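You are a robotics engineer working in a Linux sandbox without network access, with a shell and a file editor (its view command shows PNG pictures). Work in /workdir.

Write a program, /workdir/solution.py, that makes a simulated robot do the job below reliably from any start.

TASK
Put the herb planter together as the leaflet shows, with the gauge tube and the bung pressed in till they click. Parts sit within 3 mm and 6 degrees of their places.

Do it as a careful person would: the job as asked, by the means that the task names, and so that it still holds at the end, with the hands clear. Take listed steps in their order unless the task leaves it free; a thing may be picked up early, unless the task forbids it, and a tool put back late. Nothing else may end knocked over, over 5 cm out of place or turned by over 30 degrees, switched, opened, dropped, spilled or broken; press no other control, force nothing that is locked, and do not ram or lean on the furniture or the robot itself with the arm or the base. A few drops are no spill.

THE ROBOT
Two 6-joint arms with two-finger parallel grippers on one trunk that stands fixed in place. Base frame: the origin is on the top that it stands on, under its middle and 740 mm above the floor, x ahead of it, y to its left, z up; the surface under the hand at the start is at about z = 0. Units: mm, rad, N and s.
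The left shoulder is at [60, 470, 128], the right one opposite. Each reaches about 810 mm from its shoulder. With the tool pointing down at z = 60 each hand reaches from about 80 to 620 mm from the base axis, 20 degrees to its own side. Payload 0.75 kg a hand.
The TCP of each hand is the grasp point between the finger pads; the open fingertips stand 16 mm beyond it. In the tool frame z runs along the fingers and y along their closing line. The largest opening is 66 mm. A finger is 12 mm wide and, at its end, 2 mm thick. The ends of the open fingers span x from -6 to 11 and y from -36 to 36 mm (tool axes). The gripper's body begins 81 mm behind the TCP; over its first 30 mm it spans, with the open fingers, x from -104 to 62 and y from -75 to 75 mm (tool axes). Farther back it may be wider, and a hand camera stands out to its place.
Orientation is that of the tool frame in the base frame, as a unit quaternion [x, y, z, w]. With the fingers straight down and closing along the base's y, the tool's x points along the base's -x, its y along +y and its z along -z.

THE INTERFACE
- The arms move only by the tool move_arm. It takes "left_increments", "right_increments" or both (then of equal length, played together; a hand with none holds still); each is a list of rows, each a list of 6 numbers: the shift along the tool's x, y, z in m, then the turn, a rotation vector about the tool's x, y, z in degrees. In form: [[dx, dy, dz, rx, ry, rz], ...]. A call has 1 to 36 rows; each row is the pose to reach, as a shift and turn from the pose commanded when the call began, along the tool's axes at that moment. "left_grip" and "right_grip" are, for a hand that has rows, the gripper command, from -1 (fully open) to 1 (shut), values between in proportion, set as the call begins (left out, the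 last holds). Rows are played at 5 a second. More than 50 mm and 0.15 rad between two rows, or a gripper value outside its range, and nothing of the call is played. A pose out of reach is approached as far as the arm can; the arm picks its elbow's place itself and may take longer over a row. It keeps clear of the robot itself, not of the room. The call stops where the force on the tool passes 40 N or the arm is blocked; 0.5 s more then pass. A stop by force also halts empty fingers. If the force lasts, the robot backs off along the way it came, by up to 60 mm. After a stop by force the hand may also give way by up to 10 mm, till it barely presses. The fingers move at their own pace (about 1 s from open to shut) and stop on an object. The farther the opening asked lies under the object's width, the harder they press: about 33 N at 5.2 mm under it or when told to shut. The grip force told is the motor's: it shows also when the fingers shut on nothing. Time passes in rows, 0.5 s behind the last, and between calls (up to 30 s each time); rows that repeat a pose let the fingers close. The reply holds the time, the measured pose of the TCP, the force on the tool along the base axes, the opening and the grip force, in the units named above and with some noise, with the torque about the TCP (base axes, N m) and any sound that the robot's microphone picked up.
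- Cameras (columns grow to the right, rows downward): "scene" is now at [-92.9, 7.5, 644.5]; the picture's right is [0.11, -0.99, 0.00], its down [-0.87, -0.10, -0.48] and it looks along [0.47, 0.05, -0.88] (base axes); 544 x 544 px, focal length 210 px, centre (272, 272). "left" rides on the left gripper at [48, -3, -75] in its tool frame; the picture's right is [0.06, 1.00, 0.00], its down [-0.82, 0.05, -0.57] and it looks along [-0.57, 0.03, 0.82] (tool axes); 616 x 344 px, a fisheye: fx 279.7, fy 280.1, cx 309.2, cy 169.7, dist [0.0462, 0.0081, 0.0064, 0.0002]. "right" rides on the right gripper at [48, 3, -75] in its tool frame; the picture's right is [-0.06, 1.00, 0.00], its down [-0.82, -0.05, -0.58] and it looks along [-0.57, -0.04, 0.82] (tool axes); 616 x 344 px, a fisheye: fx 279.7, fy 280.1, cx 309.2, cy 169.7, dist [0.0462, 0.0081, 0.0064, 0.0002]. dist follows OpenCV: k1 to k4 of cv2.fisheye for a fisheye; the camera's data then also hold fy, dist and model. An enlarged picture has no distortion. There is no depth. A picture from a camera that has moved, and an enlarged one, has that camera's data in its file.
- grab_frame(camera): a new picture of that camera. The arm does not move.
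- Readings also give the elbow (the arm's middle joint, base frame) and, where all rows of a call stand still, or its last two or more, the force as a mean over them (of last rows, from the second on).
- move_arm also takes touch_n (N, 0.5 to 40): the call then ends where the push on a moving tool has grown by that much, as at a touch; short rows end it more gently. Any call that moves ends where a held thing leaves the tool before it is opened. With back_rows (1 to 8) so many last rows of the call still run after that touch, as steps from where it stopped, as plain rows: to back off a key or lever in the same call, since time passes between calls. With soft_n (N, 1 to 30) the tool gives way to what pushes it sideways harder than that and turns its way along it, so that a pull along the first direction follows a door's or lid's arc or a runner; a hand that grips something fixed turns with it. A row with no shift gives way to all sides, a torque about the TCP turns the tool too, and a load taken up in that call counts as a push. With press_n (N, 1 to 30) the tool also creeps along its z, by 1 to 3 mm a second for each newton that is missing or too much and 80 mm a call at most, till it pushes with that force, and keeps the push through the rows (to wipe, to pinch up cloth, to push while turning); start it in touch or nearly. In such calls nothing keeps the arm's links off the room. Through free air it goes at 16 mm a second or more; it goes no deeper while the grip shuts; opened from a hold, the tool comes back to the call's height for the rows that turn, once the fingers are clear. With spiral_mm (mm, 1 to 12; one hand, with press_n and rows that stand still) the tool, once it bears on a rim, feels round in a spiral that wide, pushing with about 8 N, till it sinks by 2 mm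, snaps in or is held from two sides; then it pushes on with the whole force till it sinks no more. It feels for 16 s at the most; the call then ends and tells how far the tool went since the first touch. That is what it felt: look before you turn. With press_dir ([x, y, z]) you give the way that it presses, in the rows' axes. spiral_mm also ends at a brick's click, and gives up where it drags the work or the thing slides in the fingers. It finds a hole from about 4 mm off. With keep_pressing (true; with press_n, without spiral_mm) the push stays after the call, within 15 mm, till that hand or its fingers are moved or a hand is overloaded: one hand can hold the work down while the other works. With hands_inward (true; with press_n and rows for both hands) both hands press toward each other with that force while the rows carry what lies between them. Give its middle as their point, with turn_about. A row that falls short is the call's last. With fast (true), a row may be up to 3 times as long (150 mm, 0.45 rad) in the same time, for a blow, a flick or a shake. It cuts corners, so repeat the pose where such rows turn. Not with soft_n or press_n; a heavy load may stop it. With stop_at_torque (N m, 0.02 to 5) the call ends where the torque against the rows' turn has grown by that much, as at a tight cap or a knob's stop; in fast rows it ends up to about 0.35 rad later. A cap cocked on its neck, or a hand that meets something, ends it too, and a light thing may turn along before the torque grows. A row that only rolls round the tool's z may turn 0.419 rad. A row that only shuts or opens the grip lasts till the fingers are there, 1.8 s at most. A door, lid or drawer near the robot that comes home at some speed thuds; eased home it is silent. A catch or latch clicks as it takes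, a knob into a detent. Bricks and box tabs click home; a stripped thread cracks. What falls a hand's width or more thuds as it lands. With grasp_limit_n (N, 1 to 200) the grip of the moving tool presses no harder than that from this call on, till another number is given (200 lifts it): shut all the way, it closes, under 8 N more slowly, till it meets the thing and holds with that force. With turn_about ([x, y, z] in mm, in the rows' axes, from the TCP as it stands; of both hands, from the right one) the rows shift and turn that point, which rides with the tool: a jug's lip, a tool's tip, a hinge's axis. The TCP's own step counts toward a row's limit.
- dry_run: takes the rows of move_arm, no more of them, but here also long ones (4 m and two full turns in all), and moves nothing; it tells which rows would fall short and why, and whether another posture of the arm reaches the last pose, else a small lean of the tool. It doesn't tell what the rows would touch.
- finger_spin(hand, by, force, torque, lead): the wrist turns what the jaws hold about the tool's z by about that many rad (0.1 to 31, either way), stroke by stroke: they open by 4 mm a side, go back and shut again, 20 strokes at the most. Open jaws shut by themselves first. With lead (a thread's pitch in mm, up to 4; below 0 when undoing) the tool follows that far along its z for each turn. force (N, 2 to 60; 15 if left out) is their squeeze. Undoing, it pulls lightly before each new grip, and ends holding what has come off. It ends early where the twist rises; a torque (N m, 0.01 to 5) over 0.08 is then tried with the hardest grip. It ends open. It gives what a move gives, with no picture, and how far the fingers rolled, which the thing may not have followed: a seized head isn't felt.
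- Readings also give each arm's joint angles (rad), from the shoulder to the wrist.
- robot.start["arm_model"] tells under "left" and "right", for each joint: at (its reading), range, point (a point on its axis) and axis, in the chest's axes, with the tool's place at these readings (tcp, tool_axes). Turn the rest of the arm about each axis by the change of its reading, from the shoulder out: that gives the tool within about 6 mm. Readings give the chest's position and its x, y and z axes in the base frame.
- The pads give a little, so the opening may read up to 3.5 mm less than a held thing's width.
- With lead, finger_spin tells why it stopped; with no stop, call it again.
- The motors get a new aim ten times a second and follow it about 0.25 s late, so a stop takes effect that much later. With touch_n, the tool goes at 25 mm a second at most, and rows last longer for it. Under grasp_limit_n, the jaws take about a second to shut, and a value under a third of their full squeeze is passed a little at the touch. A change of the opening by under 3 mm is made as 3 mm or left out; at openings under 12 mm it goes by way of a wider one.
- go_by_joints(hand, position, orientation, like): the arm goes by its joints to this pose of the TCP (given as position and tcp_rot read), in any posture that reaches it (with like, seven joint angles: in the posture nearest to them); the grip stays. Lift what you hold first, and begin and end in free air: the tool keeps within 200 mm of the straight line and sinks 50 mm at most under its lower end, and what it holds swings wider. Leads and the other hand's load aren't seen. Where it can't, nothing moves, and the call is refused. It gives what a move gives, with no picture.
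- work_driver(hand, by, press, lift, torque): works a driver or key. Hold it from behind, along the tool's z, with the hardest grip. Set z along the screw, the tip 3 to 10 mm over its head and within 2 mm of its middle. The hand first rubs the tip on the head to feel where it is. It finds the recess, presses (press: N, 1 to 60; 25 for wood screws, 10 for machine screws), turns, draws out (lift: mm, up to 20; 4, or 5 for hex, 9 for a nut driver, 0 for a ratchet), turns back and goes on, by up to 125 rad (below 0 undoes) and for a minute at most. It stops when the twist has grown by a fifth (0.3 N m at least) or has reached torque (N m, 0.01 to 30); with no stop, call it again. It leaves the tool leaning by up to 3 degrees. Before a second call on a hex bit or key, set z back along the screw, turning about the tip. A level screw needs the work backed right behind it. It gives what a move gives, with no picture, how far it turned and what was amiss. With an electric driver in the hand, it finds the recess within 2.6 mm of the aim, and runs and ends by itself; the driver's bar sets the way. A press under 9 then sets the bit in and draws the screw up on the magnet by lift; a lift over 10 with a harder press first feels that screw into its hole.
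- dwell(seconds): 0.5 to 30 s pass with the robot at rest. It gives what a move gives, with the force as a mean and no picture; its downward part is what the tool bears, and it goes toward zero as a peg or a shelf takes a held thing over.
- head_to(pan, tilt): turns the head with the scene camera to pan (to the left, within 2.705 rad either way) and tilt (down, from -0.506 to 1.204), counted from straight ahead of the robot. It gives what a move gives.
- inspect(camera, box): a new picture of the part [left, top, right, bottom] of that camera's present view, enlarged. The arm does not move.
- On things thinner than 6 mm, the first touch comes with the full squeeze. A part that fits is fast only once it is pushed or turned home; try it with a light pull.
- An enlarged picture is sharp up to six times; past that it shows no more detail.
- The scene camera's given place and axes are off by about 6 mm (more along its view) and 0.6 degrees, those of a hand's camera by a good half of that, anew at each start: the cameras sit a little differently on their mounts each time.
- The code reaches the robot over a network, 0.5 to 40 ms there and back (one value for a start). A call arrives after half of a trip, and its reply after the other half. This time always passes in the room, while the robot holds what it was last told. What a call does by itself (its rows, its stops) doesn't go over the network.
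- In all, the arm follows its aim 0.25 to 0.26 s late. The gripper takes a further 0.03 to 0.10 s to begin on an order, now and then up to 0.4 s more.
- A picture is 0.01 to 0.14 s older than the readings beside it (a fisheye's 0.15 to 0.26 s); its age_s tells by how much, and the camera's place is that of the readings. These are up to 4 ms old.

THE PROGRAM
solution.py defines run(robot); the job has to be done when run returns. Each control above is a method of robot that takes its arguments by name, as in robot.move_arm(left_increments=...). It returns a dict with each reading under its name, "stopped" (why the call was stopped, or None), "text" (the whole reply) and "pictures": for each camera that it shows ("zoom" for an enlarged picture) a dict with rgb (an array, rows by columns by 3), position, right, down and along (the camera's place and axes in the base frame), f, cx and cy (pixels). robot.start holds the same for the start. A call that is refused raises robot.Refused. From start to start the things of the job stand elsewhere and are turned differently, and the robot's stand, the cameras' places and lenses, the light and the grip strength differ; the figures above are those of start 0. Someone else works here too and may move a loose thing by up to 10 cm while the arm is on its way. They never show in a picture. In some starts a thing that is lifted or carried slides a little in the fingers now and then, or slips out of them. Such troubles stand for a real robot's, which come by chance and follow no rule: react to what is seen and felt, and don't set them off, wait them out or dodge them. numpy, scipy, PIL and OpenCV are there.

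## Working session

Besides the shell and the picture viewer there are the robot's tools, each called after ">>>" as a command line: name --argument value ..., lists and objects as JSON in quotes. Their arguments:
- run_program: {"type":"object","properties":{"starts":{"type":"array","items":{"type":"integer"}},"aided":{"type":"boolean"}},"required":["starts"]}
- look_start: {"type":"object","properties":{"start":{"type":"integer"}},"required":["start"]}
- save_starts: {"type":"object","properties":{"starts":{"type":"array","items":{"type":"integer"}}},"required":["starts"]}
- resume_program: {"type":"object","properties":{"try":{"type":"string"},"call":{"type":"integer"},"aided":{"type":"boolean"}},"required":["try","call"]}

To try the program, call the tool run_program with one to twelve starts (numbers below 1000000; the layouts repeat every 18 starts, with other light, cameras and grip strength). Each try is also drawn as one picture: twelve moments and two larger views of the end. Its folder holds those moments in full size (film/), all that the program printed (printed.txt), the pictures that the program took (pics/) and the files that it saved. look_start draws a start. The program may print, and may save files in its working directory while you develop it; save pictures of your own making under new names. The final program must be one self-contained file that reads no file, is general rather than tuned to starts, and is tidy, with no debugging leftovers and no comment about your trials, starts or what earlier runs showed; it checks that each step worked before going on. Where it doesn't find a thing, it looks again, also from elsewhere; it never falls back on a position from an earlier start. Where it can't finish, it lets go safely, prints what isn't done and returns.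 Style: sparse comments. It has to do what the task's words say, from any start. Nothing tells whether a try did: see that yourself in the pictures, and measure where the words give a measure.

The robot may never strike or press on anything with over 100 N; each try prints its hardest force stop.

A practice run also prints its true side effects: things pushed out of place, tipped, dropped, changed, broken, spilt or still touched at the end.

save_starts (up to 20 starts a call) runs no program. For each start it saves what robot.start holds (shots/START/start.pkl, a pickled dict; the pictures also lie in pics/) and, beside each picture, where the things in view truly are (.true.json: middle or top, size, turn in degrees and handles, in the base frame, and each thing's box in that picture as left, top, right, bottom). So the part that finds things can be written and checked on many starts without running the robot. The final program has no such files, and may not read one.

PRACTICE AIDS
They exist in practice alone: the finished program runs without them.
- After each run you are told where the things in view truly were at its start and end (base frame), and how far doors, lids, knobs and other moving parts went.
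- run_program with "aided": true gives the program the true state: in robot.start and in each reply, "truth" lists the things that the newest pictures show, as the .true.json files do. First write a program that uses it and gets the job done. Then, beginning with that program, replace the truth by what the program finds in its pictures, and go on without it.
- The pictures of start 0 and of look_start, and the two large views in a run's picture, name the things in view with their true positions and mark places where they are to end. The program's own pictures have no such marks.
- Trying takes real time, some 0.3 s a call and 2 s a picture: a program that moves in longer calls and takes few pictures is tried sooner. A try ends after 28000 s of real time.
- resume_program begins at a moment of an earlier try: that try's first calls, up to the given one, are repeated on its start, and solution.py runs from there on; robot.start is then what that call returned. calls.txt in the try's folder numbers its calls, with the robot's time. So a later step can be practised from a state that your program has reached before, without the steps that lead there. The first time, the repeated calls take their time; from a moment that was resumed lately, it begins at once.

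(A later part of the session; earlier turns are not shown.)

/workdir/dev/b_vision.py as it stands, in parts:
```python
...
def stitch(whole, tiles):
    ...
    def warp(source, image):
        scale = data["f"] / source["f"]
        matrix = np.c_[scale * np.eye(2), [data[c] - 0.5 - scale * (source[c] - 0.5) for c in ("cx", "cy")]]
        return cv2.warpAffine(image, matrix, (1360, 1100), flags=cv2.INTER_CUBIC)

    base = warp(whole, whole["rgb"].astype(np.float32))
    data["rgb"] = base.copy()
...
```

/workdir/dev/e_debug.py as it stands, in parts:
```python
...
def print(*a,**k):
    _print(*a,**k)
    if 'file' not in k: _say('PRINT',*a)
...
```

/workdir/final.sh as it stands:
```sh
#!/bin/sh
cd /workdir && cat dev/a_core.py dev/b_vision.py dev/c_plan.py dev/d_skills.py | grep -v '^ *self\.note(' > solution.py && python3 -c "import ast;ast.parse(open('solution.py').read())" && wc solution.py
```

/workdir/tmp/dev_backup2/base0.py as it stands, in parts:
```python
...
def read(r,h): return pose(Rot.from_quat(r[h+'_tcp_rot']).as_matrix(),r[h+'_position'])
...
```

View /workdir/runs/025_start71/film.png

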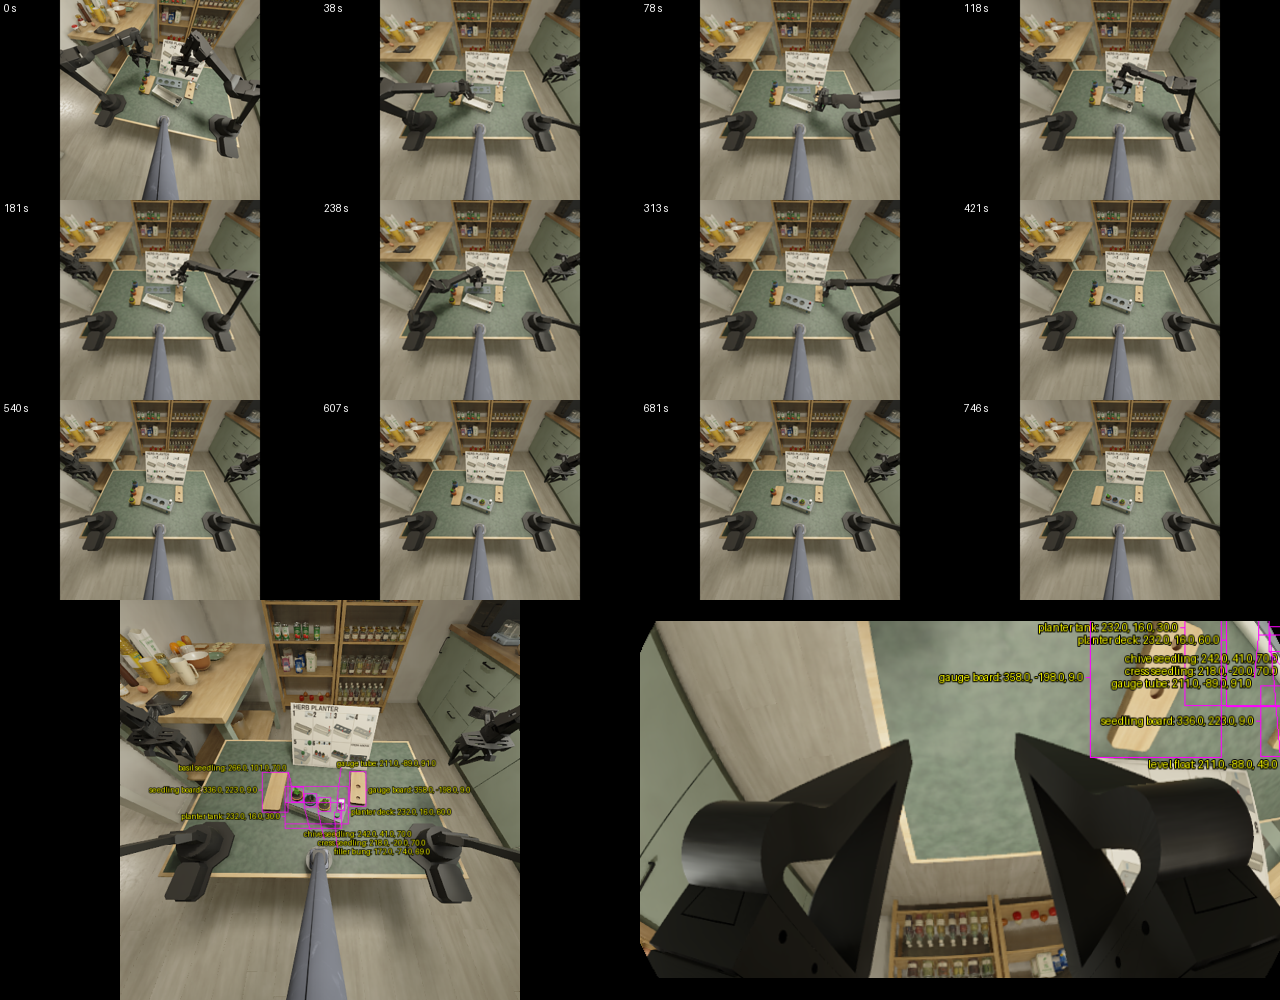

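```bash
cd /workdir && sed -n 760,1230p solution.py
```

```text
    return sum(weight * sample(picture.odds[material], picture.project(carry(T, points.astype(np.float32)))).mean(1)
               for material, points, weight in probes(name)) / 255


def agreement(picture, world, name, T):
    """How well the colours fit what can be seen of a thing at T, 1 at best."""
    world, T, total, most = without(world, name), facing(picture, name, T), 0, 0.05
    for material, points, weight in probes(name):
        points = carry(T, points)
        seen = picture.shows({**world, name: T} if weight < 0 else world, points)
        odds = sample(picture.odds[material], picture.project(carry(inv(picture.pose), points))[None])[0] / 255
        total += weight * np.mean(odds * seen)
        most += max(weight, 0) * seen.mean()
    return max(0, total / most)


def ground(world, xy, margin=0.0):
    """The height of what a thing at xy would rest on."""
    height = np.zeros(len(xy))
    for name in set(world) & set(FLATS[1:]):
        local = carry(inv(world[name]), np.c_[xy, height])[:, :2]
        top = 4 if name == "tank" else SHAPES[name].high[2]
        over = (abs(local) < SHAPES[name].high[:2] + margin).all(1)
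        height = np.maximum(height, over * (world[name][2, 3] + top))
    return height


def heart(name):
    """The middle of a thing without its leaves."""
    return np.array([0, 0, 26.0]) if name in POTS else SHAPES[name].middle


def marks_of(name, T):
    """Points that span a thing."""
    shape = SHAPES[name]
    if name in PARTS:
        return carry(T, shape.balls[shape.balls[:, 2] < (53 if name in POTS else 99), :3])
    return carry(T, slab(*shape.high[:2], 8, shape.high[2:], 8))


def resting(name, tilt, axis=1):
    """The pose of a thing that rests at this tilt (degrees) on z = 0, its middle over the origin."""
    T = spin(axis, np.radians(tilt)) @ shift(-heart(name))
    solid = np.vstack([corners for material, corners in SHAPES[name].faces if material != "leaf"])
    return shift(-UP * (carry(T, solid)[:, 2].min() if tilt else T[2, 3])) @ T


def sockets(world, name):
    """The poses at which a part stands sunk in the gauge board, the tank or the deck."""
    places = {"tube": [("gauge board", (0, 0, 9.8))], "bung": [("gauge board", (0, y, 9)) for y in (-70, 70)],
              "float": [("tank", SEATS["float"])]}.get(name, [])
    places += [("deck", np.subtract(SEATS[hole], SEATS["deck"]) + 2 * UP * (name in PLUGS))
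               for hole in (POTS if name in POTS else {name} & set(PLUGS))]
    return [T for T in (world[base] @ shift(place) for base, place in places if base in world) if T[2, 3] > 0]


def guesses(picture, world, name, area, level=0.0, leaning=False):
    """The poses within area (x and y ranges) whose colours fit best, unlike each other. Flat things lie at level."""
    world, step = without(world, name), 8 if name in FLATS else 5 if name in POTS else 2.5
    xy = box(*[np.arange(*limits, step) for limits in area], [0])[:, :2]
    radius = {"leaflet": 100, "bung": 6, "float": 40}.get(name, 30)
    near = cv2.dilate(cv2.blur(picture.odds[telling(name)], (3, 3)), np.ones((int(
        2 * radius * picture.focal[0] / norm(picture.pose[:3, 3] - [*xy.mean(0), 0])) + 1,) * 2, np.uint8))
    found = []
    for tilt, axis in LEANS[name] if leaning else product(POSTURES.get(name, [0]), [1]):
        places = np.c_[xy, np.full(len(xy), level) if name in FLATS else ground(world, xy, -3 if tilt % 180 else 4)]
        rest = resting(name, tilt, axis)
        tops = places + spot(rest, heart(name)) + 8 * UP
        good = sample(near, picture.project(carry(inv(picture.pose), tops))[:, None])[:, 0] > 110
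        places = places[good][picture.shows({k: world[k] for k in ("leaflet", "stand") if k in world}, tops[good])]
        turns = np.radians(np.arange(-126, -53, 4) if name == "leaflet" else np.arange(0, 360, 6) if name in FLATS
                           else np.arange(0, 360, 11.25) if tilt % 180 else [0])
        for turn in turns if len(places) else ():
            poses = shift(places) @ (spin(2, turn) @ rest)
            score = colour_scores(picture, name, poses)
            found += [(score[k], tilt, poses[k]) for k in np.argsort(-score)[:6]]
    found.sort(key=lambda entry: -entry[0])
    chosen, ends = [], box([0], [0], [0, 60]) if name in PARTS else box([-100, 100], [0], [0])
    for score, tilt, T in found:
        alike = [other for lean, other in chosen if lean == tilt]
        most = 3 if leaning else 2 if tilt % 180 == 0 and name in PARTS else 8
        if (score > max(0.1, found[0][0] - 0.5) and len(alike) < most
                and all(norm(carry(T - other, ends), axis=1).max() > 3 * step for other in alike)):
            chosen.append((tilt, T))
    return [T for _, T in chosen] + sockets(world, name) * (not leaning)


def refine(pictures, world, name, T, spread, reaches):
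    """Move a thing from T so that its edges match. spread is for x, y, z, tilt and turn. Returns (support, pose)."""
    centre = shift(spot(T, heart(name)))

    def model(x):
        return [p.pose for p in pictures], {**world, name: centre @ twist(x) @ inv(centre) @ T}
    x, support = adjust(pictures, [name], model, np.array(spread)[[0, 0, 1, 2, 2, 3]] + 1e-4, reaches)
    shares, counts = np.minimum(list(support.values()), 60).T
    return shares @ counts / (counts.sum() + 8), model(x)[1][name]


def possible(world, name, T):
    """Whether there is room for a thing at T."""
    if name in BOARDS:
        return all(norm((T - world[other])[:2, 3]) > 70 for other in set(world) & set(BOARDS))
    solid = {other: world[other] for other in set(world) & {"leaflet", "stand"}}
    return name in FLATS or clearance(solid, T, np.pad(marks_of(name, np.eye(4)), ((0, 0), (0, 1)))) > -9


def locate(pictures, world, name, starts, rough=True, lift=0.0):
    """The best (score, pose) of a thing that lies near one of the starts, and up to about lift above or below it."""
    world, best = without(world, name), (0.0, None)
    for T in starts:
        if name in FLATS:
            spread, reaches = (15, lift, lift / 100 * (name == "deck"), 0.1), np.array([20, 14, 9, 6, 4, 3])
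        else:
            spread = 5, 0.7 + lift, 0.07 if lift or 30 < tilt_of(T) < 150 else 0.01, 0.2
            reaches = np.array([8, 6, 4, 3, 2, 2]) * (1 if name in POTS else 0.7)
        support, T = refine(pictures, world, name, T, spread, reaches[0 if rough else -3:])
        score = support * np.sqrt(max(agreement(picture, world, name, T) for picture in pictures))
        if score > best[0] and possible(world, name, T):
            best = score, T
    return best


def in_fingers(picture, world, name):
    """The (support, pose) of a held thing, which may have slid or swung between the jaws."""
    picture, pads = copy.copy(picture), picture.pose @ picture.jaws[0] @ shift([PAD, 0, 8])
    picture.doubt = 0.45

    def fit(along, down, lean):
        start = np.array([along, 0, down, 0, lean, 0])

        def model(x):
            return [picture.pose], {**world, name: pads @ twist(start + x) @ inv(pads) @ world[name]}

        spread = (3, 0.3, 3, 0.005, 0.075, 0.005) if lean else (1.5, 0.3, 1.5, 0.005, 0.015, 0.005)
        x, support = adjust([picture], [name], model, spread, (5, 3, 2, 1.5, 1))
        support, T = support[0, name][0], model(x)[1][name]
        trust = (1 - 0.1 * bool(lean) - 0.1 * min(1, abs(lean + x[4]) / 0.2)) * (1 - 0.01 * norm((start + x)[:3]))
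        return support * picture.overlap(name, T) * trust, support, T

    slides = (0, 0), (0, 2), (0, 5), (0, 10), (4, 2), (-4, 2), (0, -4)
    return max((fit(*slide, lean) for slide in slides for lean in (0, 0.15, -0.15, 0.35, -0.35, 0.55, -0.55)),
               key=lambda found: found[0])[1:]


# ---------------------------------------------------------------- planning

# Where each part can be held: the height on its axis, its width there and the cost of that choice.
HOLDS = {"float": [(78, 11.8, 0), (18, 24.9, 2)], "tube": [(56, 22, 0), (42, 22, 1), (28, 22, 2), (10.7, 28.8, 3)],
         "bung": [(17.5, 24.8, 0)], "deck": [(10, 19.7, 0)], **dict.fromkeys(POTS, [(47.5, 54, 0)])}
# The deck is held by the web between two pot holes, this far from its middle.
WEB = 5.5
# The least, best and greatest lean (degrees, towards the camera) in the fingers with which a part may be fitted.
FITTING = {"float": (-35, -5, 15), "tube": (-30, -5, 15), "bung": (-30, -10, 6), "deck": (-40, 0, 40),
           **dict.fromkeys(POTS, (-45, -15, 3))}
HOVERS = np.array([40, 60, 80, 100])

Grip = namedtuple("Grip", "part width opening lean cost")
Stop = namedtuple("Stop", "cost tool hover")
Move = namedtuple("Move", "cost kind name arm grip pick place goal")
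Hold = namedtuple("Hold", "name arm grip")


@cache
def grips(name):
    """The ways to hold a part; part is its pose in the tool frame."""
    found = []
    for (height, width, cost), depth, lean in product(HOLDS[name], (4, 8, 11.5), range(-175, 181, 5)):
        part = shift([PAD, 0, depth]) @ spin(1, np.pi - np.radians(lean)) @ shift(-height * UP)
        if name == "deck":
            found += [Grip(part @ spin(2, turn) @ shift([-WEB, 0, 0]), width, 38, lean, abs(lean) / 10 + depth / 4)
                      for turn in (-np.pi / 2, np.pi / 2) if abs(lean) <= 40]
            continue
        balls = hand_balls(width) * [1, 1, 1, 0]
        if (clearance({name: part}, np.eye(4), balls[:BODY.start], table=False) > -0.8
                and clearance({name: part}, np.eye(4), hand_balls(width)[BODY], table=False) > 5):
            found += [Grip(part, width, min(WIDEST, width + 2 * gap), lean, cost + depth / 6 + extra)
                      for gap, extra in ((7, 0), (3, 2))]
    return found


@cache
def pokes(name, top):
    """The ways to set the shut fingertips 5 mm from the top or the foot of a part."""
    end = shift(SHAPES[name].high[2] * UP) @ spin(1, np.pi) if top else np.eye(4)
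    found = []
    for lean, turn in product(range(0, 76, 15), np.arange(8) * np.pi / 4):
        tools = (end @ shift(np.outer(-np.arange(5, 12, 0.5), UP)) @ spin(1, np.radians(lean)) @ spin(2, turn)
                 @ shift([-PAD, 0, -16]))
        free = clearance({name: np.eye(4)}, tools, hand_balls(0), table=False) > 4.5
        if free.any():
            found.append(Grip(inv(tools[free.argmax()]), 0, 0, lean, lean / 15))
    return found


def load_balls(name, part):
    """The held thing as balls in the tool frame."""
    balls = SHAPES[name].balls
    if name == "deck":
        balls = np.c_[box(np.linspace(-128, 128, 13), (-41, 0, 41), [6.5]), np.full(39, 8)]
    return np.c_[carry(part, balls[:, :3]), balls[:, 3]]


def seat_of(world, name):
    if name in HOLES and world["deck"][2, 3] > 30:
        return world["deck"] @ shift(np.subtract(SEATS[name], SEATS["deck"]))
    return world["tank"] @ shift(SEATS[name])


def cheapest(moves):
    return min((move for move in moves if move and move.cost < np.inf), key=lambda move: move.cost, default=None)


class Planner:
    """Finds how to bring a part nearer to its seat. Tool poses that were tried before cost more."""

    def __init__(self, arms, world, name, tried=(), hold=None):
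        self.arms, self.name, self.tried, self.hold = arms, name, tried, hold
        self.now, self.seat, self.world = world[name], seat_of(world, name), without(world, name)

    def stops(self, arm, T, options):
        """For each grip, the best way for the hand to stand when the part is at T, or None."""
        name, world = self.name, self.world
        rolls = spin(2, np.arange(1 if name == "deck" else 48) * np.pi / 24)
        tools = (T @ rolls @ inv([grip.part for grip in options])[:, None]).reshape(-1, 4, 4)
        index = np.repeat(np.arange(len(options)), len(rolls))
        hands = {opening: hand_balls(opening) for opening in {grip.opening for grip in options}}
        hands = np.array([hands[grip.opening] for grip in options])
        cost = 3 * (1 + tools[:, 2, 2])
        for old in self.tried:
            cost += 4 * np.exp(-norm((tools - old) * [2, 2, 2, 0.05], axis=(1, 2)))

        def sift(measure, least, scale, weight):
            nonlocal tools, index, cost
            if len(tools):
                value = measure() - least
                good = value > 0
                tools, index, cost = tools[good], index[good], cost[good] + weight * np.exp(-value[good] / scale)

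        sift(lambda: -tools[:, 2, 2], 0.4, 1, 0)
        sift(lambda: np.minimum(arm.slack(tools), arm.slack(shift(HOVERS[0] * UP) @ tools)), 0.02, 0.08, 4)
        sift(lambda: clearance(world, tools, hands[index, TIPS], 8), 0.8, 1.5, 5)
        sift(lambda: arm.room(world, arm.joints(tools), hands[0, BODY], 25), 2, 6, 8)
        sift(lambda: clearance(world, tools, hands[index, FINGERS], 15), 0, 3, 8)
        passed = world if name == "deck" else {**world, name: T}
        for height in (12, 28):
            sift(lambda: clearance(passed, shift(height * UP) @ tools, hands[index, :BODY.start], 8), 0.5, 2, 2)
        found = []
        for k, grip in enumerate(options):
            best, balls = None, np.r_[hands[k], load_balls(name, grip.part)] if grip.width else hands[k]
            for j in np.flatnonzero(index == k)[np.argsort(cost[index == k])][:3]:
                line = shift(np.outer(HOVERS, UP)) @ tools[j]
                gaps = clearance(world, line, balls, 22)
                gaps[arm.slack(line) < 0.02] = -1
                level = np.argmax(gaps - HOVERS / 20)
                total = cost[j] + (22 - gaps[level]) / 3
                if gaps[level] > 5 and (best is None or total < best.cost):
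                    best = Stop(total, tools[j], HOVERS[level])
                if gaps[level] > 20:
                    break
            found.append(best)
        return found

    def picks(self, T, options):
        """For each arm, the (grip, stop) pairs that take the part at T, the best first."""
        if self.hold and T is self.now:
            return {self.hold.arm: [(self.hold.grip, Stop(0, None, 0))]}
        found = {arm: [pair for pair in zip(options, self.stops(arm, T, options)) if pair[1]] for arm in self.arms}
        return {arm: sorted(pairs, key=lambda pair: pair[0].cost + pair[1].cost)
                for arm, pairs in found.items() if pairs}

    def best(self, picks, goal):
        """The cheapest move that starts with one of the picks and ends at goal."""
        moves, fitting = [], goal is self.seat
        low, ideal, high = FITTING[self.name] if fitting else (-180, 0, 180)
        for arm, pairs in picks.items():
            pairs = [pair for pair in pairs if low <= pair[0].lean <= high]
            places = self.stops(arm, goal, [grip for grip, _ in pairs]) if pairs else ()
            moves += [Move(grip.cost + pick.cost + place.cost + fitting * abs(grip.lean - ideal) / 10,
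                           "fit" if fitting else "put", self.name, arm, grip, pick, place, goal)
                      for (grip, pick), place in zip(pairs, places) if place]
        return cheapest(moves)

    def ease(self, T):
        """Roughly what it costs to take the part at T, with a surcharge if it can't be stood up from there."""
        options = [grip for grip in grips(self.name) if tilt_of(T) > 30 or abs(grip.lean) <= 15]
        picks = self.picks(T, options[::1 + 2 * (len(options) // 120)])
        return min((grip.cost + stop.cost + 14 * (abs(grip.lean) > 68)
                    for pairs in picks.values() for grip, stop in pairs), default=np.inf)

    def places(self):
        """Free places on the table, the handiest first."""
        points, turn = box(np.arange(60, 400, 15), np.arange(-330, 331, 15), [0]), spin(2, yaw_of(self.now))
        posts = box(np.linspace(-110, 110, 7) if self.name == "deck" else [0], [0], (8, 40))
        room = clearance(self.world, shift(points) @ turn, np.pad(posts, ((0, 0), (0, 1))), 85, table=False)
        way = norm(points - self.now[:3, 3], axis=1) + 0.5 * norm(points - self.seat[:3, 3], axis=1)
        chosen = []
        for k in np.argsort(way - 6 * room):
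            if room[k] > 55 and all(norm(points[k] - other) > 70 for other in chosen):
                chosen.append(points[k])
        return [shift(point) @ turn for point in chosen]

    def aside(self):
        """A move to a free place: upright if that can be done, else lying with its top turned another way."""
        picks, moves = self.picks(self.now, grips(self.name)), []
        upright = {arm: [pair for pair in pairs if abs(pair[0].lean) < 68][:40] for arm, pairs in picks.items()}
        places = self.places()
        for place in places:
            move = self.best(upright, place)
            if move:
                moves.append(move._replace(cost=move.cost + self.ease(move.goal)))
            if sum(move.cost < 24 for move in moves) == 3:
                break
        if self.name in PARTS and all(move.cost > 24 for move in moves):
            lying = resting(self.name, max(POSTURES[self.name][1], abs(self.hold.grip.lean) - 50 if self.hold else 0))
            for place, (arm, pairs), turn in product(places[:5], picks.items(), (-0.9, 0, 0.9)):
                toward = np.arctan2(*(arm.shoulder - place[:3, 3])[1::-1]) + turn
                move = self.best({arm: pairs[:25]}, flat(*place[:2, 3], toward) @ lying)
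                if move:
                    moves.append(move._replace(cost=move.cost + 12 + self.ease(move.goal)))
        return cheapest(moves)

    def shove(self):
        """A push along the axis of a lying part, to where the fingers have room round it."""
        moves = []
        for top in (False, True)[:1 + (self.name not in POTS)] if 45 < tilt_of(self.now) < 135 else ():
            picks, axis = self.picks(self.now, pokes(self.name, top)), unit(self.now[:3, 2] * [1, 1, 0]) * (1 - 2 * top)
            for veer in (0, -0.14, 0.14, -0.3, 0.3) if picks else ():
                if moves and abs(veer) > 0.2:
                    break
                line = shift(np.outer(np.arange(0, 201, 10), spot(spin(2, veer), axis)))
                gaps = clearance(self.world, shift(2 * UP) @ line @ self.now, SHAPES[self.name].balls, 10, table=False)
                for k in (k for k in (4, 6, 8, 10, 14, 19) if gaps[:k + 1].min() > min(0, gaps[0]) - 3):
                    ease = self.ease(line[k - 1] @ self.now)
                    for arm, pairs in picks.items() if ease < np.inf else ():
                        for grip, stop in pairs[:12]:
                            tools = line[:k + 2] @ stop.tool
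                            gap = arm.room(self.world, arm.joints(tools), hand_balls(0), 8).min()
                            if gap > 1 and arm.slack(tools).min() > 0.02:
                                cost = 9 + grip.cost + stop.cost + ease + k / 2 - gap / 2 - gaps[:k + 1].mean() / 4
                                moves.append(Move(cost, "shove", self.name, arm, grip, stop,
                                                  stop._replace(tool=line[k] @ stop.tool), line[k] @ self.now))
                    if ease < 6 or moves and k >= 10:
                        break
        return cheapest(moves)

    def press(self):
        """A push on the top of a part that stands in its hole."""
        picks = self.picks(self.now, [grip for grip in pokes(self.name, True) if grip.lean <= 30])
        return cheapest(Move(grip.cost + stop.cost, "press", self.name, arm, grip, stop, stop, self.seat)
                        for arm, ((grip, stop), *_) in picks.items())

    def clear(self):
        move = self.aside()
        return move if self.hold or move and move.cost < 18 else cheapest([move, self.shove()])

    def onward(self):
        low, _, high = FITTING[self.name]
        options = [grip for grip in grips(self.name) if low <= grip.lean <= high]
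        direct = self.best(self.picks(self.now, options), self.seat)
        if self.name == "deck" or direct and direct.cost < 22:
            return direct
        detour = self.clear()
        return direct if direct and (not detour or direct.cost < min(36, detour.cost + 5)) else detour


# ---------------------------------------------------------------- looking

TABLE, BACK, EVERYWHERE = ((-20, 560), (-480, 480)), ((300, 720), (-480, 480)), ((-160, 680), (-640, 640))
ORDER = ("float", "deck") + PLUGS + POTS
# The least score at which a thing counts as seen.
SURE = {"leaflet": 0.25, "tank": 0.33, "deck": 0.42, "gauge board": 0.35, "seedling board": 0.35,
        "float": 0.36, "tube": 0.32, "bung": 0.42, **dict.fromkeys(POTS, 0.4)}


def apart(name, a, b):
    """How far any end of a thing is between two poses."""
    ends = box([0], [0], [0, 2 * heart(name)[2]]) if name in PARTS else box([-130, 130], [-45, 45], [0])
    return norm(carry(a - b, ends), axis=1).max()


def around(point, reach):
    return [(centre - reach, centre + reach) for centre in point[:2]]


class Eyes:
    """Keeps the picture of the world up to date."""

    def __init__(self, robot):
        self.robot = robot
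        self.arms = [Arm(robot, side) for side in ("left", "right")]
        self.world = {"stand": np.eye(4), "shoulders": np.eye(4)}
        self.rng = np.random.default_rng(0)
        self.hold = self.scene = self.eye = None
        self.fitted, self.unsure, self.missing, self.scores = set(), set(), set(), {}
        self.lenses = {arm: Picture(robot.start["pictures"][arm.name], arm.tool() @ arm.mount, self.world,
                                    jaws=(inv(arm.mount), WIDEST)) for arm in self.arms}

    def loaded(self, arm):
        return bool(self.hold) and self.hold.arm is arm

    def travel(self, arm, q, opening=None, want=25.0, world=None):
        world, balls, pace = world or self.world, hand_balls(max(arm.opening, opening or 0)), 1.0
        if self.loaded(arm):
            world, pace = without(world, self.hold.name), 0.6
            balls = np.r_[balls, load_balls(self.hold.name, self.hold.grip.part)]
        if norm((q - arm.q) * LEVER) > 20:
            arm.sweep(route(arm, world, q, balls, want), pace, opening=opening)
        if opening is not None and abs(opening - arm.opening) > 3:
            arm.wait(5, opening=opening)

    def retire(self, arm):
        """Take an arm out of the way; with a load it stays low."""
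        if not self.loaded(arm):
            self.travel(arm, arm.rest, want=35.0)
            arm.anchor()
            return
        name, _, grip = self.hold
        places = box((210, 270, 330), arm.side * np.array([340, 400]), (110, 150, 190))
        turns = spin(2, np.arange(12) * np.pi / 6) @ pose(arm.tool()[:3, :3], 0 * UP)
        tools = (shift(places)[:, None] @ turns).reshape(-1, 4, 4)
        q, balls = arm.joints(tools), np.r_[hand_balls(arm.opening), load_balls(name, grip.part)]
        cost = (norm((q - arm.q) * LEVER, axis=1) / 10 + tools[:, 2, 3] / 5 + 1000 * (arm.slack(tools) < 0.02)
                - 3 * arm.room(without(self.world, name), q, balls, 35))
        self.travel(arm, q[cost.argmin()])

    def go(self, arm, q, opening=None):
        for other in self.arms:
            if other is not arm:
                self.retire(other)
        self.travel(arm, q, opening)

    def park(self):
        for arm in self.arms:
            self.retire(arm)

    def shoot_scene(self):
        whole = self.robot.grab_frame(camera="scene")["pictures"]["scene"]
        boxes = [np.array([u - 0.37, -0.33, u + 0.37, 0.41]) * whole["f"] + 272 for u in (-0.36, 0.36)]
        tiles = [self.robot.inspect(camera="scene", box=b.clip(0, 544).astype(int).tolist())["pictures"]["zoom"]
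                 for b in boxes]
        self.eye = camera_pose(whole) if self.eye is None else self.eye
        self.scene = Picture(stitch(whole, tiles), self.eye, self.world)

    def snap(self, arm, points=None):
        """A picture from the hand, enlarged round the points if there are any."""
        arm.wait(1)
        camera, lens = arm.tool() @ arm.mount, self.lenses[arm]
        if points is None:
            data = self.robot.grab_frame(camera=arm.name)["pictures"][arm.name]
        else:
            pixels, size = lens.project(carry(inv(camera), points)), np.array(lens.rgb.shape[1::-1])
            half = np.clip(np.ptp(pixels, axis=0).max() / 2 + 25, 70, 150)
            middle = np.clip((pixels.min(0) + pixels.max(0)) / 2, half, size - half)
            window = np.r_[middle - half, middle + half].astype(int).tolist()
            data = self.robot.inspect(camera=arm.name, box=window)["pictures"]["zoom"]
        picture = Picture(data, camera, self.world, lens.mat, (inv(arm.mount), arm.opening))
        lens.mat = picture.mat
        return picture

    def viewpoints(self, arm, world, marks, places, back, gap):
        """Joint values that put the hand's axis through one of the places, and the share of the marks in view."""
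        count, any_turn = 3000, lambda: spin(2, self.rng.uniform(-np.pi, np.pi, 3000))
        T = (shift(self.rng.choice(places, count)) @ any_turn() @ spin(1, np.pi - self.rng.uniform(0, 0.9, count))
             @ any_turn() @ shift([0, 0, -back]))
        T = T[arm.slack(T) > 0.05][:600]
        T = T[arm.room(world, arm.joints(T), hand_balls(WIDEST)[::2], gap) > gap - 1] if len(T) else T
        if not len(T):
            return np.zeros((0, 6)), np.zeros(0)
        cameras = T @ arm.mount
        u, v = np.moveaxis((self.lenses[arm].project(carry(inv(cameras), marks)) - [308, 172]) / 280, -1, 0)
        rays = cameras[:, None, :3, 3] - marks
```

```bash
cd /workdir && sed -n 1230,1765p solution.py
```

```text
        rays = cameras[:, None, :3, 3] - marks
        seen = (abs(u) < 0.95) & (abs(v) < 0.55) & ((v < 0.3 * abs(u) - 0.15) | (abs(u) < 0.25))
        return arm.joints(T), (seen & (unit(rays)[..., 2] > 0.6) & (norm(rays, axis=-1) < 380)).mean(1)

    def calibrate(self):
        """Fit the cameras' and the arms' errors to the tank, the deck and the boards. Returns whether that held."""
        first, eye, shots = dict(self.world), self.eye, []
        names = [name for name in FLATS[1:] if name in first]
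        spread = np.r_[ARM_SPREAD, ARM_SPREAD, 6, 6, 12, [0.012] * 3, [15, 15, 0.05] * len(names)]

        def model(x):
            for arm, error in zip(self.arms, x[:34].reshape(2, -1)):
                arm.correct(error)
            moved = {name: first[name] @ flat(*error) for name, error in zip(names, x[40:].reshape(-1, 3))}
            return [eye @ twist(x[34:40])] + [arm.tool(q) @ arm.mount for arm, q in shots], {**first, **moved}

        def fit(reaches, start):
            x, support = adjust(pictures, names, model, spread, reaches, start)
            (self.eye, *_), self.world = model(x)
            return x, support

        pictures = [self.scene]
        x, _ = fit((20, 14, 9, 6, 4, 3), 0.0)
        for arm in self.arms:
            room = {**self.world, "clutter": np.eye(4)}
            marks = np.vstack([marks_of(name, self.world[name]) for name in ("tank", "deck")])
            places = self.rng.uniform([60, -30, 130], [400, 280, 190], (500, 3)) * [1, arm.side, 1]
            q, share = self.viewpoints(arm, room, marks, places + marks.mean(0) * [0, 1, 0], 0, 25)
            q = q[share >= min(0.55, np.sort(share)[-25:][0])]
            unlike = norm((q[:, None] - q) * [2, 2, 1.5, 1, 1, 0.6], axis=2)
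            todo = [unlike.sum(1).argmin()]
            while len(todo) < 6:
                todo.append(unlike[todo].min(0).argmax())
            k, reaches = todo[0], (40, 30, 22, 15, 10, 6, 4, 2)
            while todo:
                k = todo.pop(unlike[k, todo].argmin())
                self.travel(arm, q[k], WIDEST, world=room)
                pictures.append(self.snap(arm))
                shots.append((arm, arm.q))
                x, support = fit(reaches, x)
                reaches = 15, 10, 6, 4, 2, 1.5
            self.travel(arm, arm.rest, world=room)
        shares, counts = np.reshape(list(support.values()), (len(pictures), len(names), 2)).T
        return np.sort((shares * counts).sum(0) / (counts.sum(0) + 1))[1] > 0.4

    def prepare(self):
        for arm in self.arms:
            arm.sweep([arm.rest], opening=WIDEST)
        self.robot.head_to(pan=0, tilt=1.05)
        for _ in range(4):
            self.shoot_scene()
            for name in FLATS:
                starts = guesses(self.scene, self.world, name, BACK if name == "leaflet" else TABLE)
                score, T = locate([self.scene], self.world, name, starts, lift=8)
                if score > 0.7 * SURE[name]:
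                    foot = T[:3, 3] + (self.eye - T)[:3, 3] * T[2, 3] / (T - self.eye)[2, 3]
                    self.world[name] = flat(*foot[:2], yaw_of(T))
            if "tank" in self.world and "deck" in self.world and self.calibrate():
                return
        raise Trouble("the cameras could not be matched to the tank and the deck")

    def search(self, pictures, name, area, starts=()):
        """The best (score, pose) of a thing near one of the starts or where the first picture's colours suggest it."""
        first, *others = pictures
        levels = [0] if name != "deck" else [DECK_SEAT] if name in self.fitted else [0, DECK_SEAT, DECK_SEAT + 7]
        for picture in [first.masked(self.world, ("tank", "leaflet", "float"))] * (name == "tube") + [first]:
            found = [T for level in levels for T in guesses(picture, self.world, name, area, level)]
            score, T = locate([picture, *others], self.world, name, [*starts, *found])
            if score > SURE[name]:
                break
        if name in LEANS and name not in self.fitted and score < (0.55 if others else SURE[name]):
            found = guesses(first, self.world, name, area, leaning=True)
            merit, leaning = locate([first], self.world, name, found, lift=6)
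            if others and merit:
                ray = unit(first.pose[:3, 3] - spot(leaning, heart(name)))
                found = shift(np.outer(range(-40, 41, 8), ray)) @ leaning
                merit, leaning = locate(pictures, self.world, name, found, lift=6)
            if merit > score + 0.08:
                return merit, leaning
        return score, T

    def find(self, name, area, views=()):
        """Look for a thing in the scene picture and in the views: where it was, else all over the area."""
        pictures, known = [self.scene, *views], [self.world[name]] if name in self.world else []
        score, T = locate(pictures, self.world, name, known, rough=False)
        if score < 0.85 * self.scores.get(name, 2) or T is not None and apart(name, T, known[0]) > 3:
            other = self.search(pictures, name, area, known)
            score, T = other if other[0] > score + 0.03 else (score, T)
        if views and T is not None and name in ORDER and name not in self.fitted:
            other = locate(pictures, self.world, name, [T], lift=4)
            score, T = other if other[0] > score + 0.06 else (score, T)
        return score, T

    def record(self, name, T):
        """Note a thing's pose; what is fitted together moves as one."""
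        if name == ("deck" if "deck" in self.fitted else "tank"):
            change = T @ inv(self.world[name])
            self.world.update({part: change @ self.world[part] for part in self.fitted | {"tank"}})
        self.world[name] = T
        self.missing.discard(name)

    def survey(self, last=None):
        """Look at everything from above with the arms out of the way, and closely at what has changed."""
        picture = self.view(last) if last in self.unsure and last in self.world and not self.hold else None
        self.park()
        self.shoot_scene()
        former, self.scores = dict(self.world), without(self.scores, *self.unsure)
        for name in ("deck", "tank", "leaflet") + BOARDS + POTS + ("bung", "float", "tube"):
            if self.hidden(name) or name == last and picture and self.examine(name, picture):
                continue
            score, T = self.find(name, BACK if name == "leaflet" else TABLE)
            leeway = 2 if name in FLATS else 10 if name in self.fitted else 4
            if score >= 0.6 * self.scores.get(name, 2) and (T is None or apart(name, T, self.world[name]) < leeway):
                continue
            self.scores.pop(name, None)
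            if score > SURE[name]:
                self.record(name, T)
                self.scores[name] = score
            self.unsure |= {name} - {"leaflet", *BOARDS}
            self.fitted -= {name} - {"deck"}
        for name in ("deck", "tank") + PARTS if not self.hold else ():
            if name in self.unsure - self.missing and not self.hidden(name) and not self.examine(name):
                self.seek(name, former.get(name, former["tank"])[:3, 3])

    def hidden(self, name):
        """Whether there is no use in looking for a thing from above."""
        if self.hold and name in {self.hold.name} | self.fitted - {"deck"}:
            return True
        height = 0 if self.hold and self.hold.name == "deck" else self.world["deck"][2, 3]
        if name == "float" and abs(height - DECK_SEAT) < 3.5:
            return "tube" in self.fitted
        return height > 10 and name in {"tank"} | self.fitted & {"float", "tube", "bung"}

    def look_at(self, marks, back, name=None):
        """Put a hand's camera at the handiest place that shows the marks well. Returns the arm, or None."""
        middle, choices = marks.mean(0), []
        for arm in self.arms:
            q, share = self.viewpoints(arm, self.world, marks, [middle], back, 35)
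            cameras = arm.tool(q) @ arm.mount
            alike = unit(cameras[:, :3, 3] - middle) @ unit(self.eye[:3, 3] - middle)
            cost = norm((q - arm.q) * LEVER, axis=1) / 400 + 4 * (1 - share) + 10 * (alike - 0.8).clip(0)
            for k in np.argsort(cost)[:12]:
                shown = self.lenses[arm].shows(without(self.world, name), marks, cameras[k]).mean()
                choices.append((cost[k] + 6 * (1 - shown), arm, q[k]))
        if not choices:
            return None
        _, arm, q = min(choices, key=lambda choice: choice[0])
        self.go(arm, q, WIDEST)
        return arm

    def view(self, name):
        marks = marks_of(name, self.world[name])
        arm = self.look_at(marks, 105, name)
        return arm and self.snap(arm, marks if name in PARTS else None)

    def examine(self, name, picture=None):
        """Settle where a thing is with a second view. Returns whether it was seen."""
        if name not in self.world:
            return False
        picture = picture or self.view(name)
        self.scores.pop(name, None)
        score, T = self.find(name, around(spot(self.world[name], heart(name)), 70), [picture] if picture else [])
        if score <= SURE[name]:
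            return False
        # From afar any white edge may pass for the clear tube, so the close view has to bear it out alone.
        if name == "tube" and picture:
            if refine([picture], self.world, name, T, (1, 1, 0.01, 0.01), (2, 1.5))[0] < 0.52:
                return False
        self.record(name, T)
        self.scores[name] = locate([self.scene], self.world, name, [T], rough=False)[0]
        self.unsure.discard(name)
        return True

    def scan(self, name, last):
        """Pictures of the whole table, each with its area: from the head, then from the hands, beginning at last."""
        yield self.scene, EVERYWHERE
        places = box((90, 270, 450), (-420, -210, 0, 210, 420), [20])
        for place in [last * [1, 1, 0] + 20 * UP, *sorted(places, key=lambda place: norm(place - last))]:
            arm = self.look_at(place + box((-90, 0, 90), (-90, 0, 90), [0]), 170, name)
            if arm:
                yield self.snap(arm), around(place, 190)

    def seek(self, name, last):
        before = without(self.world, *{name} & set(PARTS))
        for picture, area in self.scan(name, last):
            score, T = self.search([picture], name, area)
            if score > SURE[name]:
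                self.record(name, T)
                if self.examine(name):
                    return
            self.world = dict(before)
        self.missing.add(name)


# ---------------------------------------------------------------- the job

SQUEEZE = {"float": 20, "deck": 200, "tube": 200, "bung": 200, **dict.fromkeys(POTS, 30)}
# Heights above its seat: from where a part is lined up, where it meets the rim of its hole, and below which it is in.
ENTRY = {"float": (70, 22, 6), "deck": (70, 8, 3.5), "tube": (44, 9.5, 5.5), "bung": (22, 10, 7.3),
         **dict.fromkeys(POTS, (52, 41, 20))}
# How far beside and above its seat, and how tilted, a part may look while it stands in its place.
SEATED = {"float": (7, 7, 10), "deck": (120, 3.5, 1.2), **dict.fromkeys(PLUGS, (3.5, 8, 7)),
          **dict.fromkeys(POTS, (4, 3, 5))}
# Offsets (along and across the camera's view) at which a part feels for its hole.
TAPS = [(0, 0), (1.3, 0), (-1.3, 0), (0, 1.3), (0, -1.3), (2.6, 0), (-2.6, 0), (0, 0),
        (1.6, 1.6), (-1.6, 1.6), (-1.6, -1.6), (1.6, -1.6)]


def squared(name, part, grip):
    """A held part's pose in the tool frame after the flat jaws have lined it up."""
    centre = spot(inv(grip.part), np.array([PAD, 0, 8])) * (1 if name == "deck" else UP)
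    lean = np.arctan2(part[0, 2], part[2, 2]) - np.arctan2(grip.part[0, 2], grip.part[2, 2])
    return shift(spot(part, centre) * [1, 0, 1]) @ spin(1, lean) @ pose(grip.part[:3, :3], 0 * UP) @ shift(-centre)


class Job(Eyes):
    def __init__(self, robot):
        super().__init__(robot)
        self.tried, self.failures, self.alarms = [], Counter(), {}
        self.last = None

    def doubt(self, name, support, T):
        """Raise Trouble unless a close look bears out where a thing should be. Returns its pose."""
        old = self.world[name]
        if support > 0.4 and apart(name, T, old) < 6:
            return T
        if name in self.alarms and apart(name, self.alarms.pop(name), old) < 3:
            return old
        self.alarms[name] = old
        self.unsure.add(name)
        raise Trouble(f"the {name} is not where it was")

    def approach(self, move):
        """Bring the fingers to a part, guided by a picture from just above it. Returns the tool's pose there."""
        arm, name, grip, tool = move.arm, move.name, move.grip, move.pick.tool
        above, T = shift(move.pick.hover * UP) @ tool, self.world[name]
        self.tried.append(tool)
        wide = clearance(self.world, above, hand_balls(WIDEST), 15) > 12
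        self.go(arm, arm.joints(above), WIDEST if wide else max(grip.opening, 20))
        picture = self.snap(arm, marks_of(name, T) if name in PARTS else None)
        spread = 3, 0.5, 0.01, 0.04 if name in PARTS else 0.02
        support, seen = refine([picture], self.world, name, T, spread, (5, 3, 2, 1.5, 1.5))
        if name in PARTS and support < 0.65 and agreement(picture, self.world, name, seen) < 0.2:
            support = 0
        self.world[name] = seen = self.doubt(name, support, seen)
        tool = shift(spot(seen - T, inv(grip.part)[:3, 3])) @ tool if name in PARTS else seen @ inv(T) @ tool
        self.unsure.add(name)
        self.last = name
        arm.wait(5, opening=grip.opening)
        if arm.lower(shift(UP) @ tool, 6) is not None and arm.miss(tool) > 3.5:
            raise Trouble(f"the fingers met something on the way to the {name}")
        arm.settle(tool)
        return tool

    def fetch(self, move):
        arm, name, grip = move.arm, move.name, move.grip
        self.approach(move)
        arm.emptied = False
        arm.wait(8, opening=0, grasp_limit_n=SQUEEZE[name])
        self.hold = Hold(name, arm, grip._replace(part=squared(name, inv(arm.tool()) @ self.world[name], grip)))
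        if not -5 < arm.opening - grip.width < 2.5:
            self.let_go(self.world[name], move.pick.hover)
            raise Trouble(f"the fingers missed the {name}")
        arm.rise(move.pick.hover)

    def shove(self, move):
        arm, tool = move.arm, self.approach(move)
        way, free = (move.place.tool - move.pick.tool)[:3, 3], arm.force
        for length in np.arange(5, norm(way) + 6, 5):
            arm.learn(*arm.step(shift(length * unit(way)) @ tool))
            if norm(arm.force - free) > 20:
                break
        self.world[move.name] = shift((length - 5) * unit(way)) @ self.world[move.name]
        arm.settle(shift(-12 * unit(way)) @ arm.tool(), 2)
        arm.rise(move.pick.hover)

    def push_home(self, arm, tool, pushes, clicks):
        """Push down ever harder till there is a new click; tool is where the hand stands when the part is home."""
        with suppress(Trouble):
            for push in pushes:
                height = (arm.tool() - tool)[2, 3]
                if arm.clicks > clicks or height < -6:
                    break
                arm.step(shift(height * UP) @ tool, push)
        arm.step(arm.tool())

    def press(self, move):
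        arm, name, clicks = move.arm, move.name, move.arm.clicks
        tool = self.approach(move)
        tool = shift(((self.world[name] - move.goal)[2, 3] + 5) * -UP) @ tool
        arm.lower(shift(-3 * UP) @ tool, 20)
        self.push_home(arm, tool, (10, 18, 24, 29, 33, 37, 41, 46, 52, 60), clicks)
        if arm.clicks > clicks or self.failures[name, "press"] and (arm.tool() - tool)[2, 3] < 1.5:
            self.finish(name)
        arm.rise(move.pick.hover)
        if name not in self.fitted:
            raise Trouble(f"the {name} did not click")

    def finish(self, name):
        self.world[name] = seat_of(self.world, name)
        self.fitted.add(name)
        self.unsure.discard(name)

    def let_go(self, T, height):
        """Release the held part, which should come to rest at T, and rise."""
        name, arm, grip = self.hold
        self.world[name], self.hold, self.last = T, None, name
        self.unsure.add(name)
        arm.wait(5, opening=grip.opening)
        arm.rise(height)

    def check_hold(self):
        name, arm, grip = self.hold
        self.world[name] = arm.tool() @ grip.part
        if arm.emptied or arm.opening < grip.width - 6:
            self.hold = self.last = None
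            self.unsure.add(name)
            arm.wait(5, opening=grip.opening)
            raise Trouble(f"the {name} slipped out of the fingers")

    def sight(self, goal):
        """See how the part lies in the fingers. Returns the picture."""
        self.check_hold()
        name, arm, grip = self.hold
        marks = np.r_[marks_of(name, self.world[name]), marks_of(name, goal)[:8]]
        picture = self.snap(arm, marks if name in PARTS else None)
        tool = picture.pose @ inv(arm.mount)
        support, seen = in_fingers(picture, {**self.world, name: tool @ grip.part}, name)
        slid = apart(name, seen, tool @ grip.part) * (support > 0.4)
        trust = np.interp(slid, (0, 0.1, 1.5, 3), (0, 0.5, 0.5, 1))
        part = grip.part @ twist(trust * untwist(inv(tool @ grip.part) @ seen))
        self.world[name] = tool @ part
        self.hold = Hold(name, arm, grip._replace(part=part, lean=np.degrees(np.arctan2(part[0, 2], -part[2, 2]))))
        if slid > 7:
            raise Trouble(f"the {name} slid in the fingers")
        return picture

    def sight_seat(self, picture):
        """Make sure of the held part's seat, and return it."""
        name = self.hold.name
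        base = "deck" if name in HOLES else "tank"
        T = self.world[base]
        if name == "deck":
            self.shoot_scene()
            scene = self.scene.masked(self.world, [name])
            starts = [T @ flat(x, 0, 0) for x in (0, *range(-96, 97, 12))]
            starts += guesses(scene, self.world, base, around(T[:, 3], 120))
            fits = [refine([scene], self.world, base, start, (8, 0, 0, 0.05), (6, 4, 3)) for start in starts]
            support, seen = max(fits, key=lambda fit: fit[0] + 0.05 * (fit is fits[0]))
            self.doubt(base, support, seen)
            return seat_of(self.world, name)
        support, seen = refine([picture], self.world, base, T, (2, 0.2, 0, 0.002), (4, 3, 2, 1.5))
        return seat_of({**self.world, base: self.doubt(base, support, seen)}, name)

    def hover(self, move, height):
        """Carry the held part over its goal and down to this height. Returns the turn of the part about its axis."""
        arm, roll = move.arm, inv(move.goal) @ move.place.tool @ move.grip.part
        tool = move.goal @ roll @ inv(self.hold.grip.part)
        self.go(arm, arm.joints(shift(move.place.hover * UP) @ tool))
        self.check_hold()
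        if height < move.place.hover:
            arm.lower(shift(height * UP) @ tool)
        return roll

    def put(self, move):
        arm, roll = move.arm, self.hover(move, 16)
        self.sight(move.goal)
        tool = move.goal @ roll @ inv(self.hold.grip.part)
        self.tried.append(tool)
        arm.settle(shift(8 * UP) @ tool, 1.2)
        arm.lower(shift(-6 * UP) @ tool, 20)
        self.let_go(move.goal, move.place.hover)

    def feel(self, arm, name, tool):
        """Lower the held part at one offset after another. Returns the tool's pose once the part has gone in."""
        _, rim, inside = ENTRY[name]
        along = unit(tool[:3, 0] * [1, 1, 0])
        highest = -np.inf
        for a, b in TAPS[:1 if name in POTS else None]:
            goal = shift(a * along + b * np.cross(UP, along)) @ tool
            above = shift((max(rim, highest) + 3.5) * UP) @ goal
            if highest > -np.inf or arm.lower(shift(UP) @ above) is None:
                arm.settle(above, 0.5)
            arm.lower(shift(-7 * UP) @ goal, 20 if name in POTS else rim + 12)
            self.check_hold()
            height = (arm.tool() - tool)[2, 3]
            if not -5.5 < height < rim + 12:
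                break
            if height < max(inside, min(highest, rim + 8) - 2.3):
                return goal
            highest = max(highest, height)
        return None

    def fit(self, move):
        arm, name = move.arm, move.name
        roll, clicks = self.hover(move, ENTRY[name][0]), arm.clicks
        picture = self.sight(move.goal)
        seat = self.sight_seat(picture)
        tool = seat @ roll @ inv(self.hold.grip.part)
        self.tried.append(tool)
        arm.settle(shift((arm.tool() - tool)[2, 3] * UP) @ tool, 1.2, 3)
        inside = self.feel(arm, name, tool)
        on_rim = name == "deck" and self.failures[name, "hole"] and 0 < (arm.tool() - tool)[2, 3] < 12
        if inside is None and not on_rim:
            self.unsure.add("deck" if name in HOLES else "tank")
            self.failures[name, "hole"] += 1
            raise Trouble(f"the {name} did not find its place")
        if name in PLUGS and arm.clicks == clicks:
            self.push_home(arm, inside, (8, 14, 19, 23, 26, 29, 32), clicks)
        snapped = name in PLUGS and arm.clicks > clicks
        try:
            self.let_go(shift(UP * (7 if inside is None else 3 if name in PLUGS else 0)) @ seat, move.place.hover)
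        finally:
            if snapped:
                self.finish(name)

    def off_seat(self, name):
        """How far a part is beside and above its seat, and its tilt."""
        T = inv(seat_of(self.world, name)) @ self.world[name]
        return norm(spot(T, heart(name))[:2]), abs(T[2, 3]), tilt_of(T)

    def next_part(self):
        """The first part that isn't in its place."""
        for name in ORDER:
            if name in self.fitted:
                continue
            if name in PLUGS or name in self.unsure or name not in self.world:
                return name
            if not np.less(self.off_seat(name), SEATED[name]).all():
                return name
            if name == "deck":
                self.record("tank", flat(*self.world[name][:2, 3], yaw_of(self.world[name])))
            self.finish(name)
        return None

    def neighbours(self, name):
        """The loose parts by their gap to this one, as it lies now and on its way into its seat."""
        others = [other for other in PARTS if other in self.world and other not in self.fitted | {name}]
        poses = [seat_of(self.world, name), *(shift(z * UP) @ self.world[name] for z in (16, 32) if name == "deck")]
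        poses += [shift(z * UP) @ poses[0] for z in ((-40, -20) if name == "deck" else (20, 40))]
        return sorted((min(clearance({name: T}, self.world[other], SHAPES[other].balls, 100, table=False)
                           for T in poses), other) for other in others)

    def choose(self, name):
        """The next move for this part, or for one that is in its way."""
        def planner(name):
            return Planner(self.arms, self.world, name, self.tried, self.hold)

        if name == "float" and self.hidden("tank") and not self.hold:
            self.fitted.discard("deck")
            return planner("deck").aside()
        for needed in name, "deck" if name in HOLES else "tank":
            if needed in self.missing and not self.hidden(needed):
                self.missing.remove(needed)
                self.failures[name, "steps"] += 4
                raise Trouble(f"the {needed} is nowhere to be seen")
        if self.hold:
            again = name == "deck" or not self.failures.pop((name, "hole"), 0)
            return planner(name).onward() if again and name == self.next_part() else planner(name).aside()
        if name in PLUGS and np.less(self.off_seat(name), SEATED[name]).all() and self.failures[name, "press"] < 3:
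            return planner(name).press()
        near = self.neighbours(name)
        move = None if near and near[0][0] < -1 else planner(name).onward()
        for gap, other in near:
            if not move and gap < 100:
                move = planner(other).clear()
        return move

    def recover(self):
        """After a step that went wrong: see what is still held, and back away from the work."""
        for arm in self.arms:
            with suppress(Trouble):
                if self.loaded(arm):
                    self.check_hold()
                    arm.wait(4)
                    self.check_hold()
            with suppress(Trouble):
                if arm.room(self.world, arm.q, hand_balls(arm.opening)) < 15:
                    arm.rise(40)

    def advance(self):
        """Take one step. Returns whether there is more to do."""
        last, self.last = self.last, None
        self.survey(last)
        name = self.hold.name if self.hold else self.next_part()
        if name is None:
            return False
        self.failures[name, "steps"] += 1
        if self.failures[name, "steps"] > 14:
            return False
        move = self.choose(name)
        if move is None:
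            self.unsure.add(name)
            self.failures[name, "steps"] += 3
            raise Trouble(f"there is no way to move the {name}")
        if move.kind in ("fit", "put") and not self.hold:
            self.fetch(move)
        try:
            getattr(self, move.kind)(move)
        except Trouble:
            self.failures[name, move.kind] += 1
            raise
        return True

    def work(self):
        self.prepare()
        for _ in range(70):
            try:
                if not self.advance():
                    return
            except Trouble as trouble:
                print(trouble)
                self.recover()

    def wind_up(self):
        """Set down whatever is held and take the hands away."""
        with suppress(Trouble):
            if self.hold:
                arm = self.hold.arm
                self.check_hold()
                arm.lower(shift(-self.world[self.hold.name][2, 3] * UP) @ arm.tool(), 40)
                self.let_go(arm.tool() @ self.hold.grip.part, 50)
        with suppress(Trouble):
            self.park()


def run(robot):
    job = Job(robot)
    try:
        job.work()
    except Trouble as trouble:
        print(trouble)
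    finally:
        job.wind_up()
    left = [name for name in ORDER if name not in job.fitted]
    print("not done: " + ", ".join(left) if left else "the planter is put together")
```

```bash
cd /workdir && cp solution.py bak/solution_final_v1.py && python3 - <<'EOF'
import re
p='dev/b_vision.py'
s=open(p).read()
old="flags=cv2.INTER_CUBIC)\n\n    base = warp"
assert s.count(old)==1
s=s.replace(old,"flags=cv2.INTER_CUBIC).clip(0)\n\n    base = warp")
open(p,'w').write(s)
p='dev/a_core.py'
s=open(p).read()
open(p,'w').write(s.rstrip('\n')+'\n')
EOF
./final.sh && diff bak/solution_final_v1.py solution.py; python3 - <<'EOF'
import re
s=open('/workdir/solution.py').read()
print('4+ newlines:',[s[:m.start()].count('\n')+1 for m in re.finditer(r'\n{4,}',s)])
print('max line',max(map(len,s.splitlines())))
EOF
ls runs/025_start71/pics | head -20; ls runs/025_start71/pics | wc -l; ls shots | head -40
```

```text
 1763 11391 89739 solution.py
449,450d448
< 
< 
693c691
<         return cv2.warpAffine(image, matrix, (1360, 1100), flags=cv2.INTER_CUBIC)
---
>         return cv2.warpAffine(image, matrix, (1360, 1100), flags=cv2.INTER_CUBIC).clip(0)
4+ newlines: []
max line 120
000_left.json
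000_left.png
000_right.json
000_right.png
000_scene.json
000_scene.png
005_scene.json
005_scene.png
006_zoom.json
006_zoom.png
007_zoom.json
007_zoom.png
011_left.json
011_left.png
015_left.json
015_left.png
018_left.json
018_left.png
023_left.json
023_left.png
168
0
1
10
11
12
13
14
15
16
17
2
3
4
5
6
7
8
9
```

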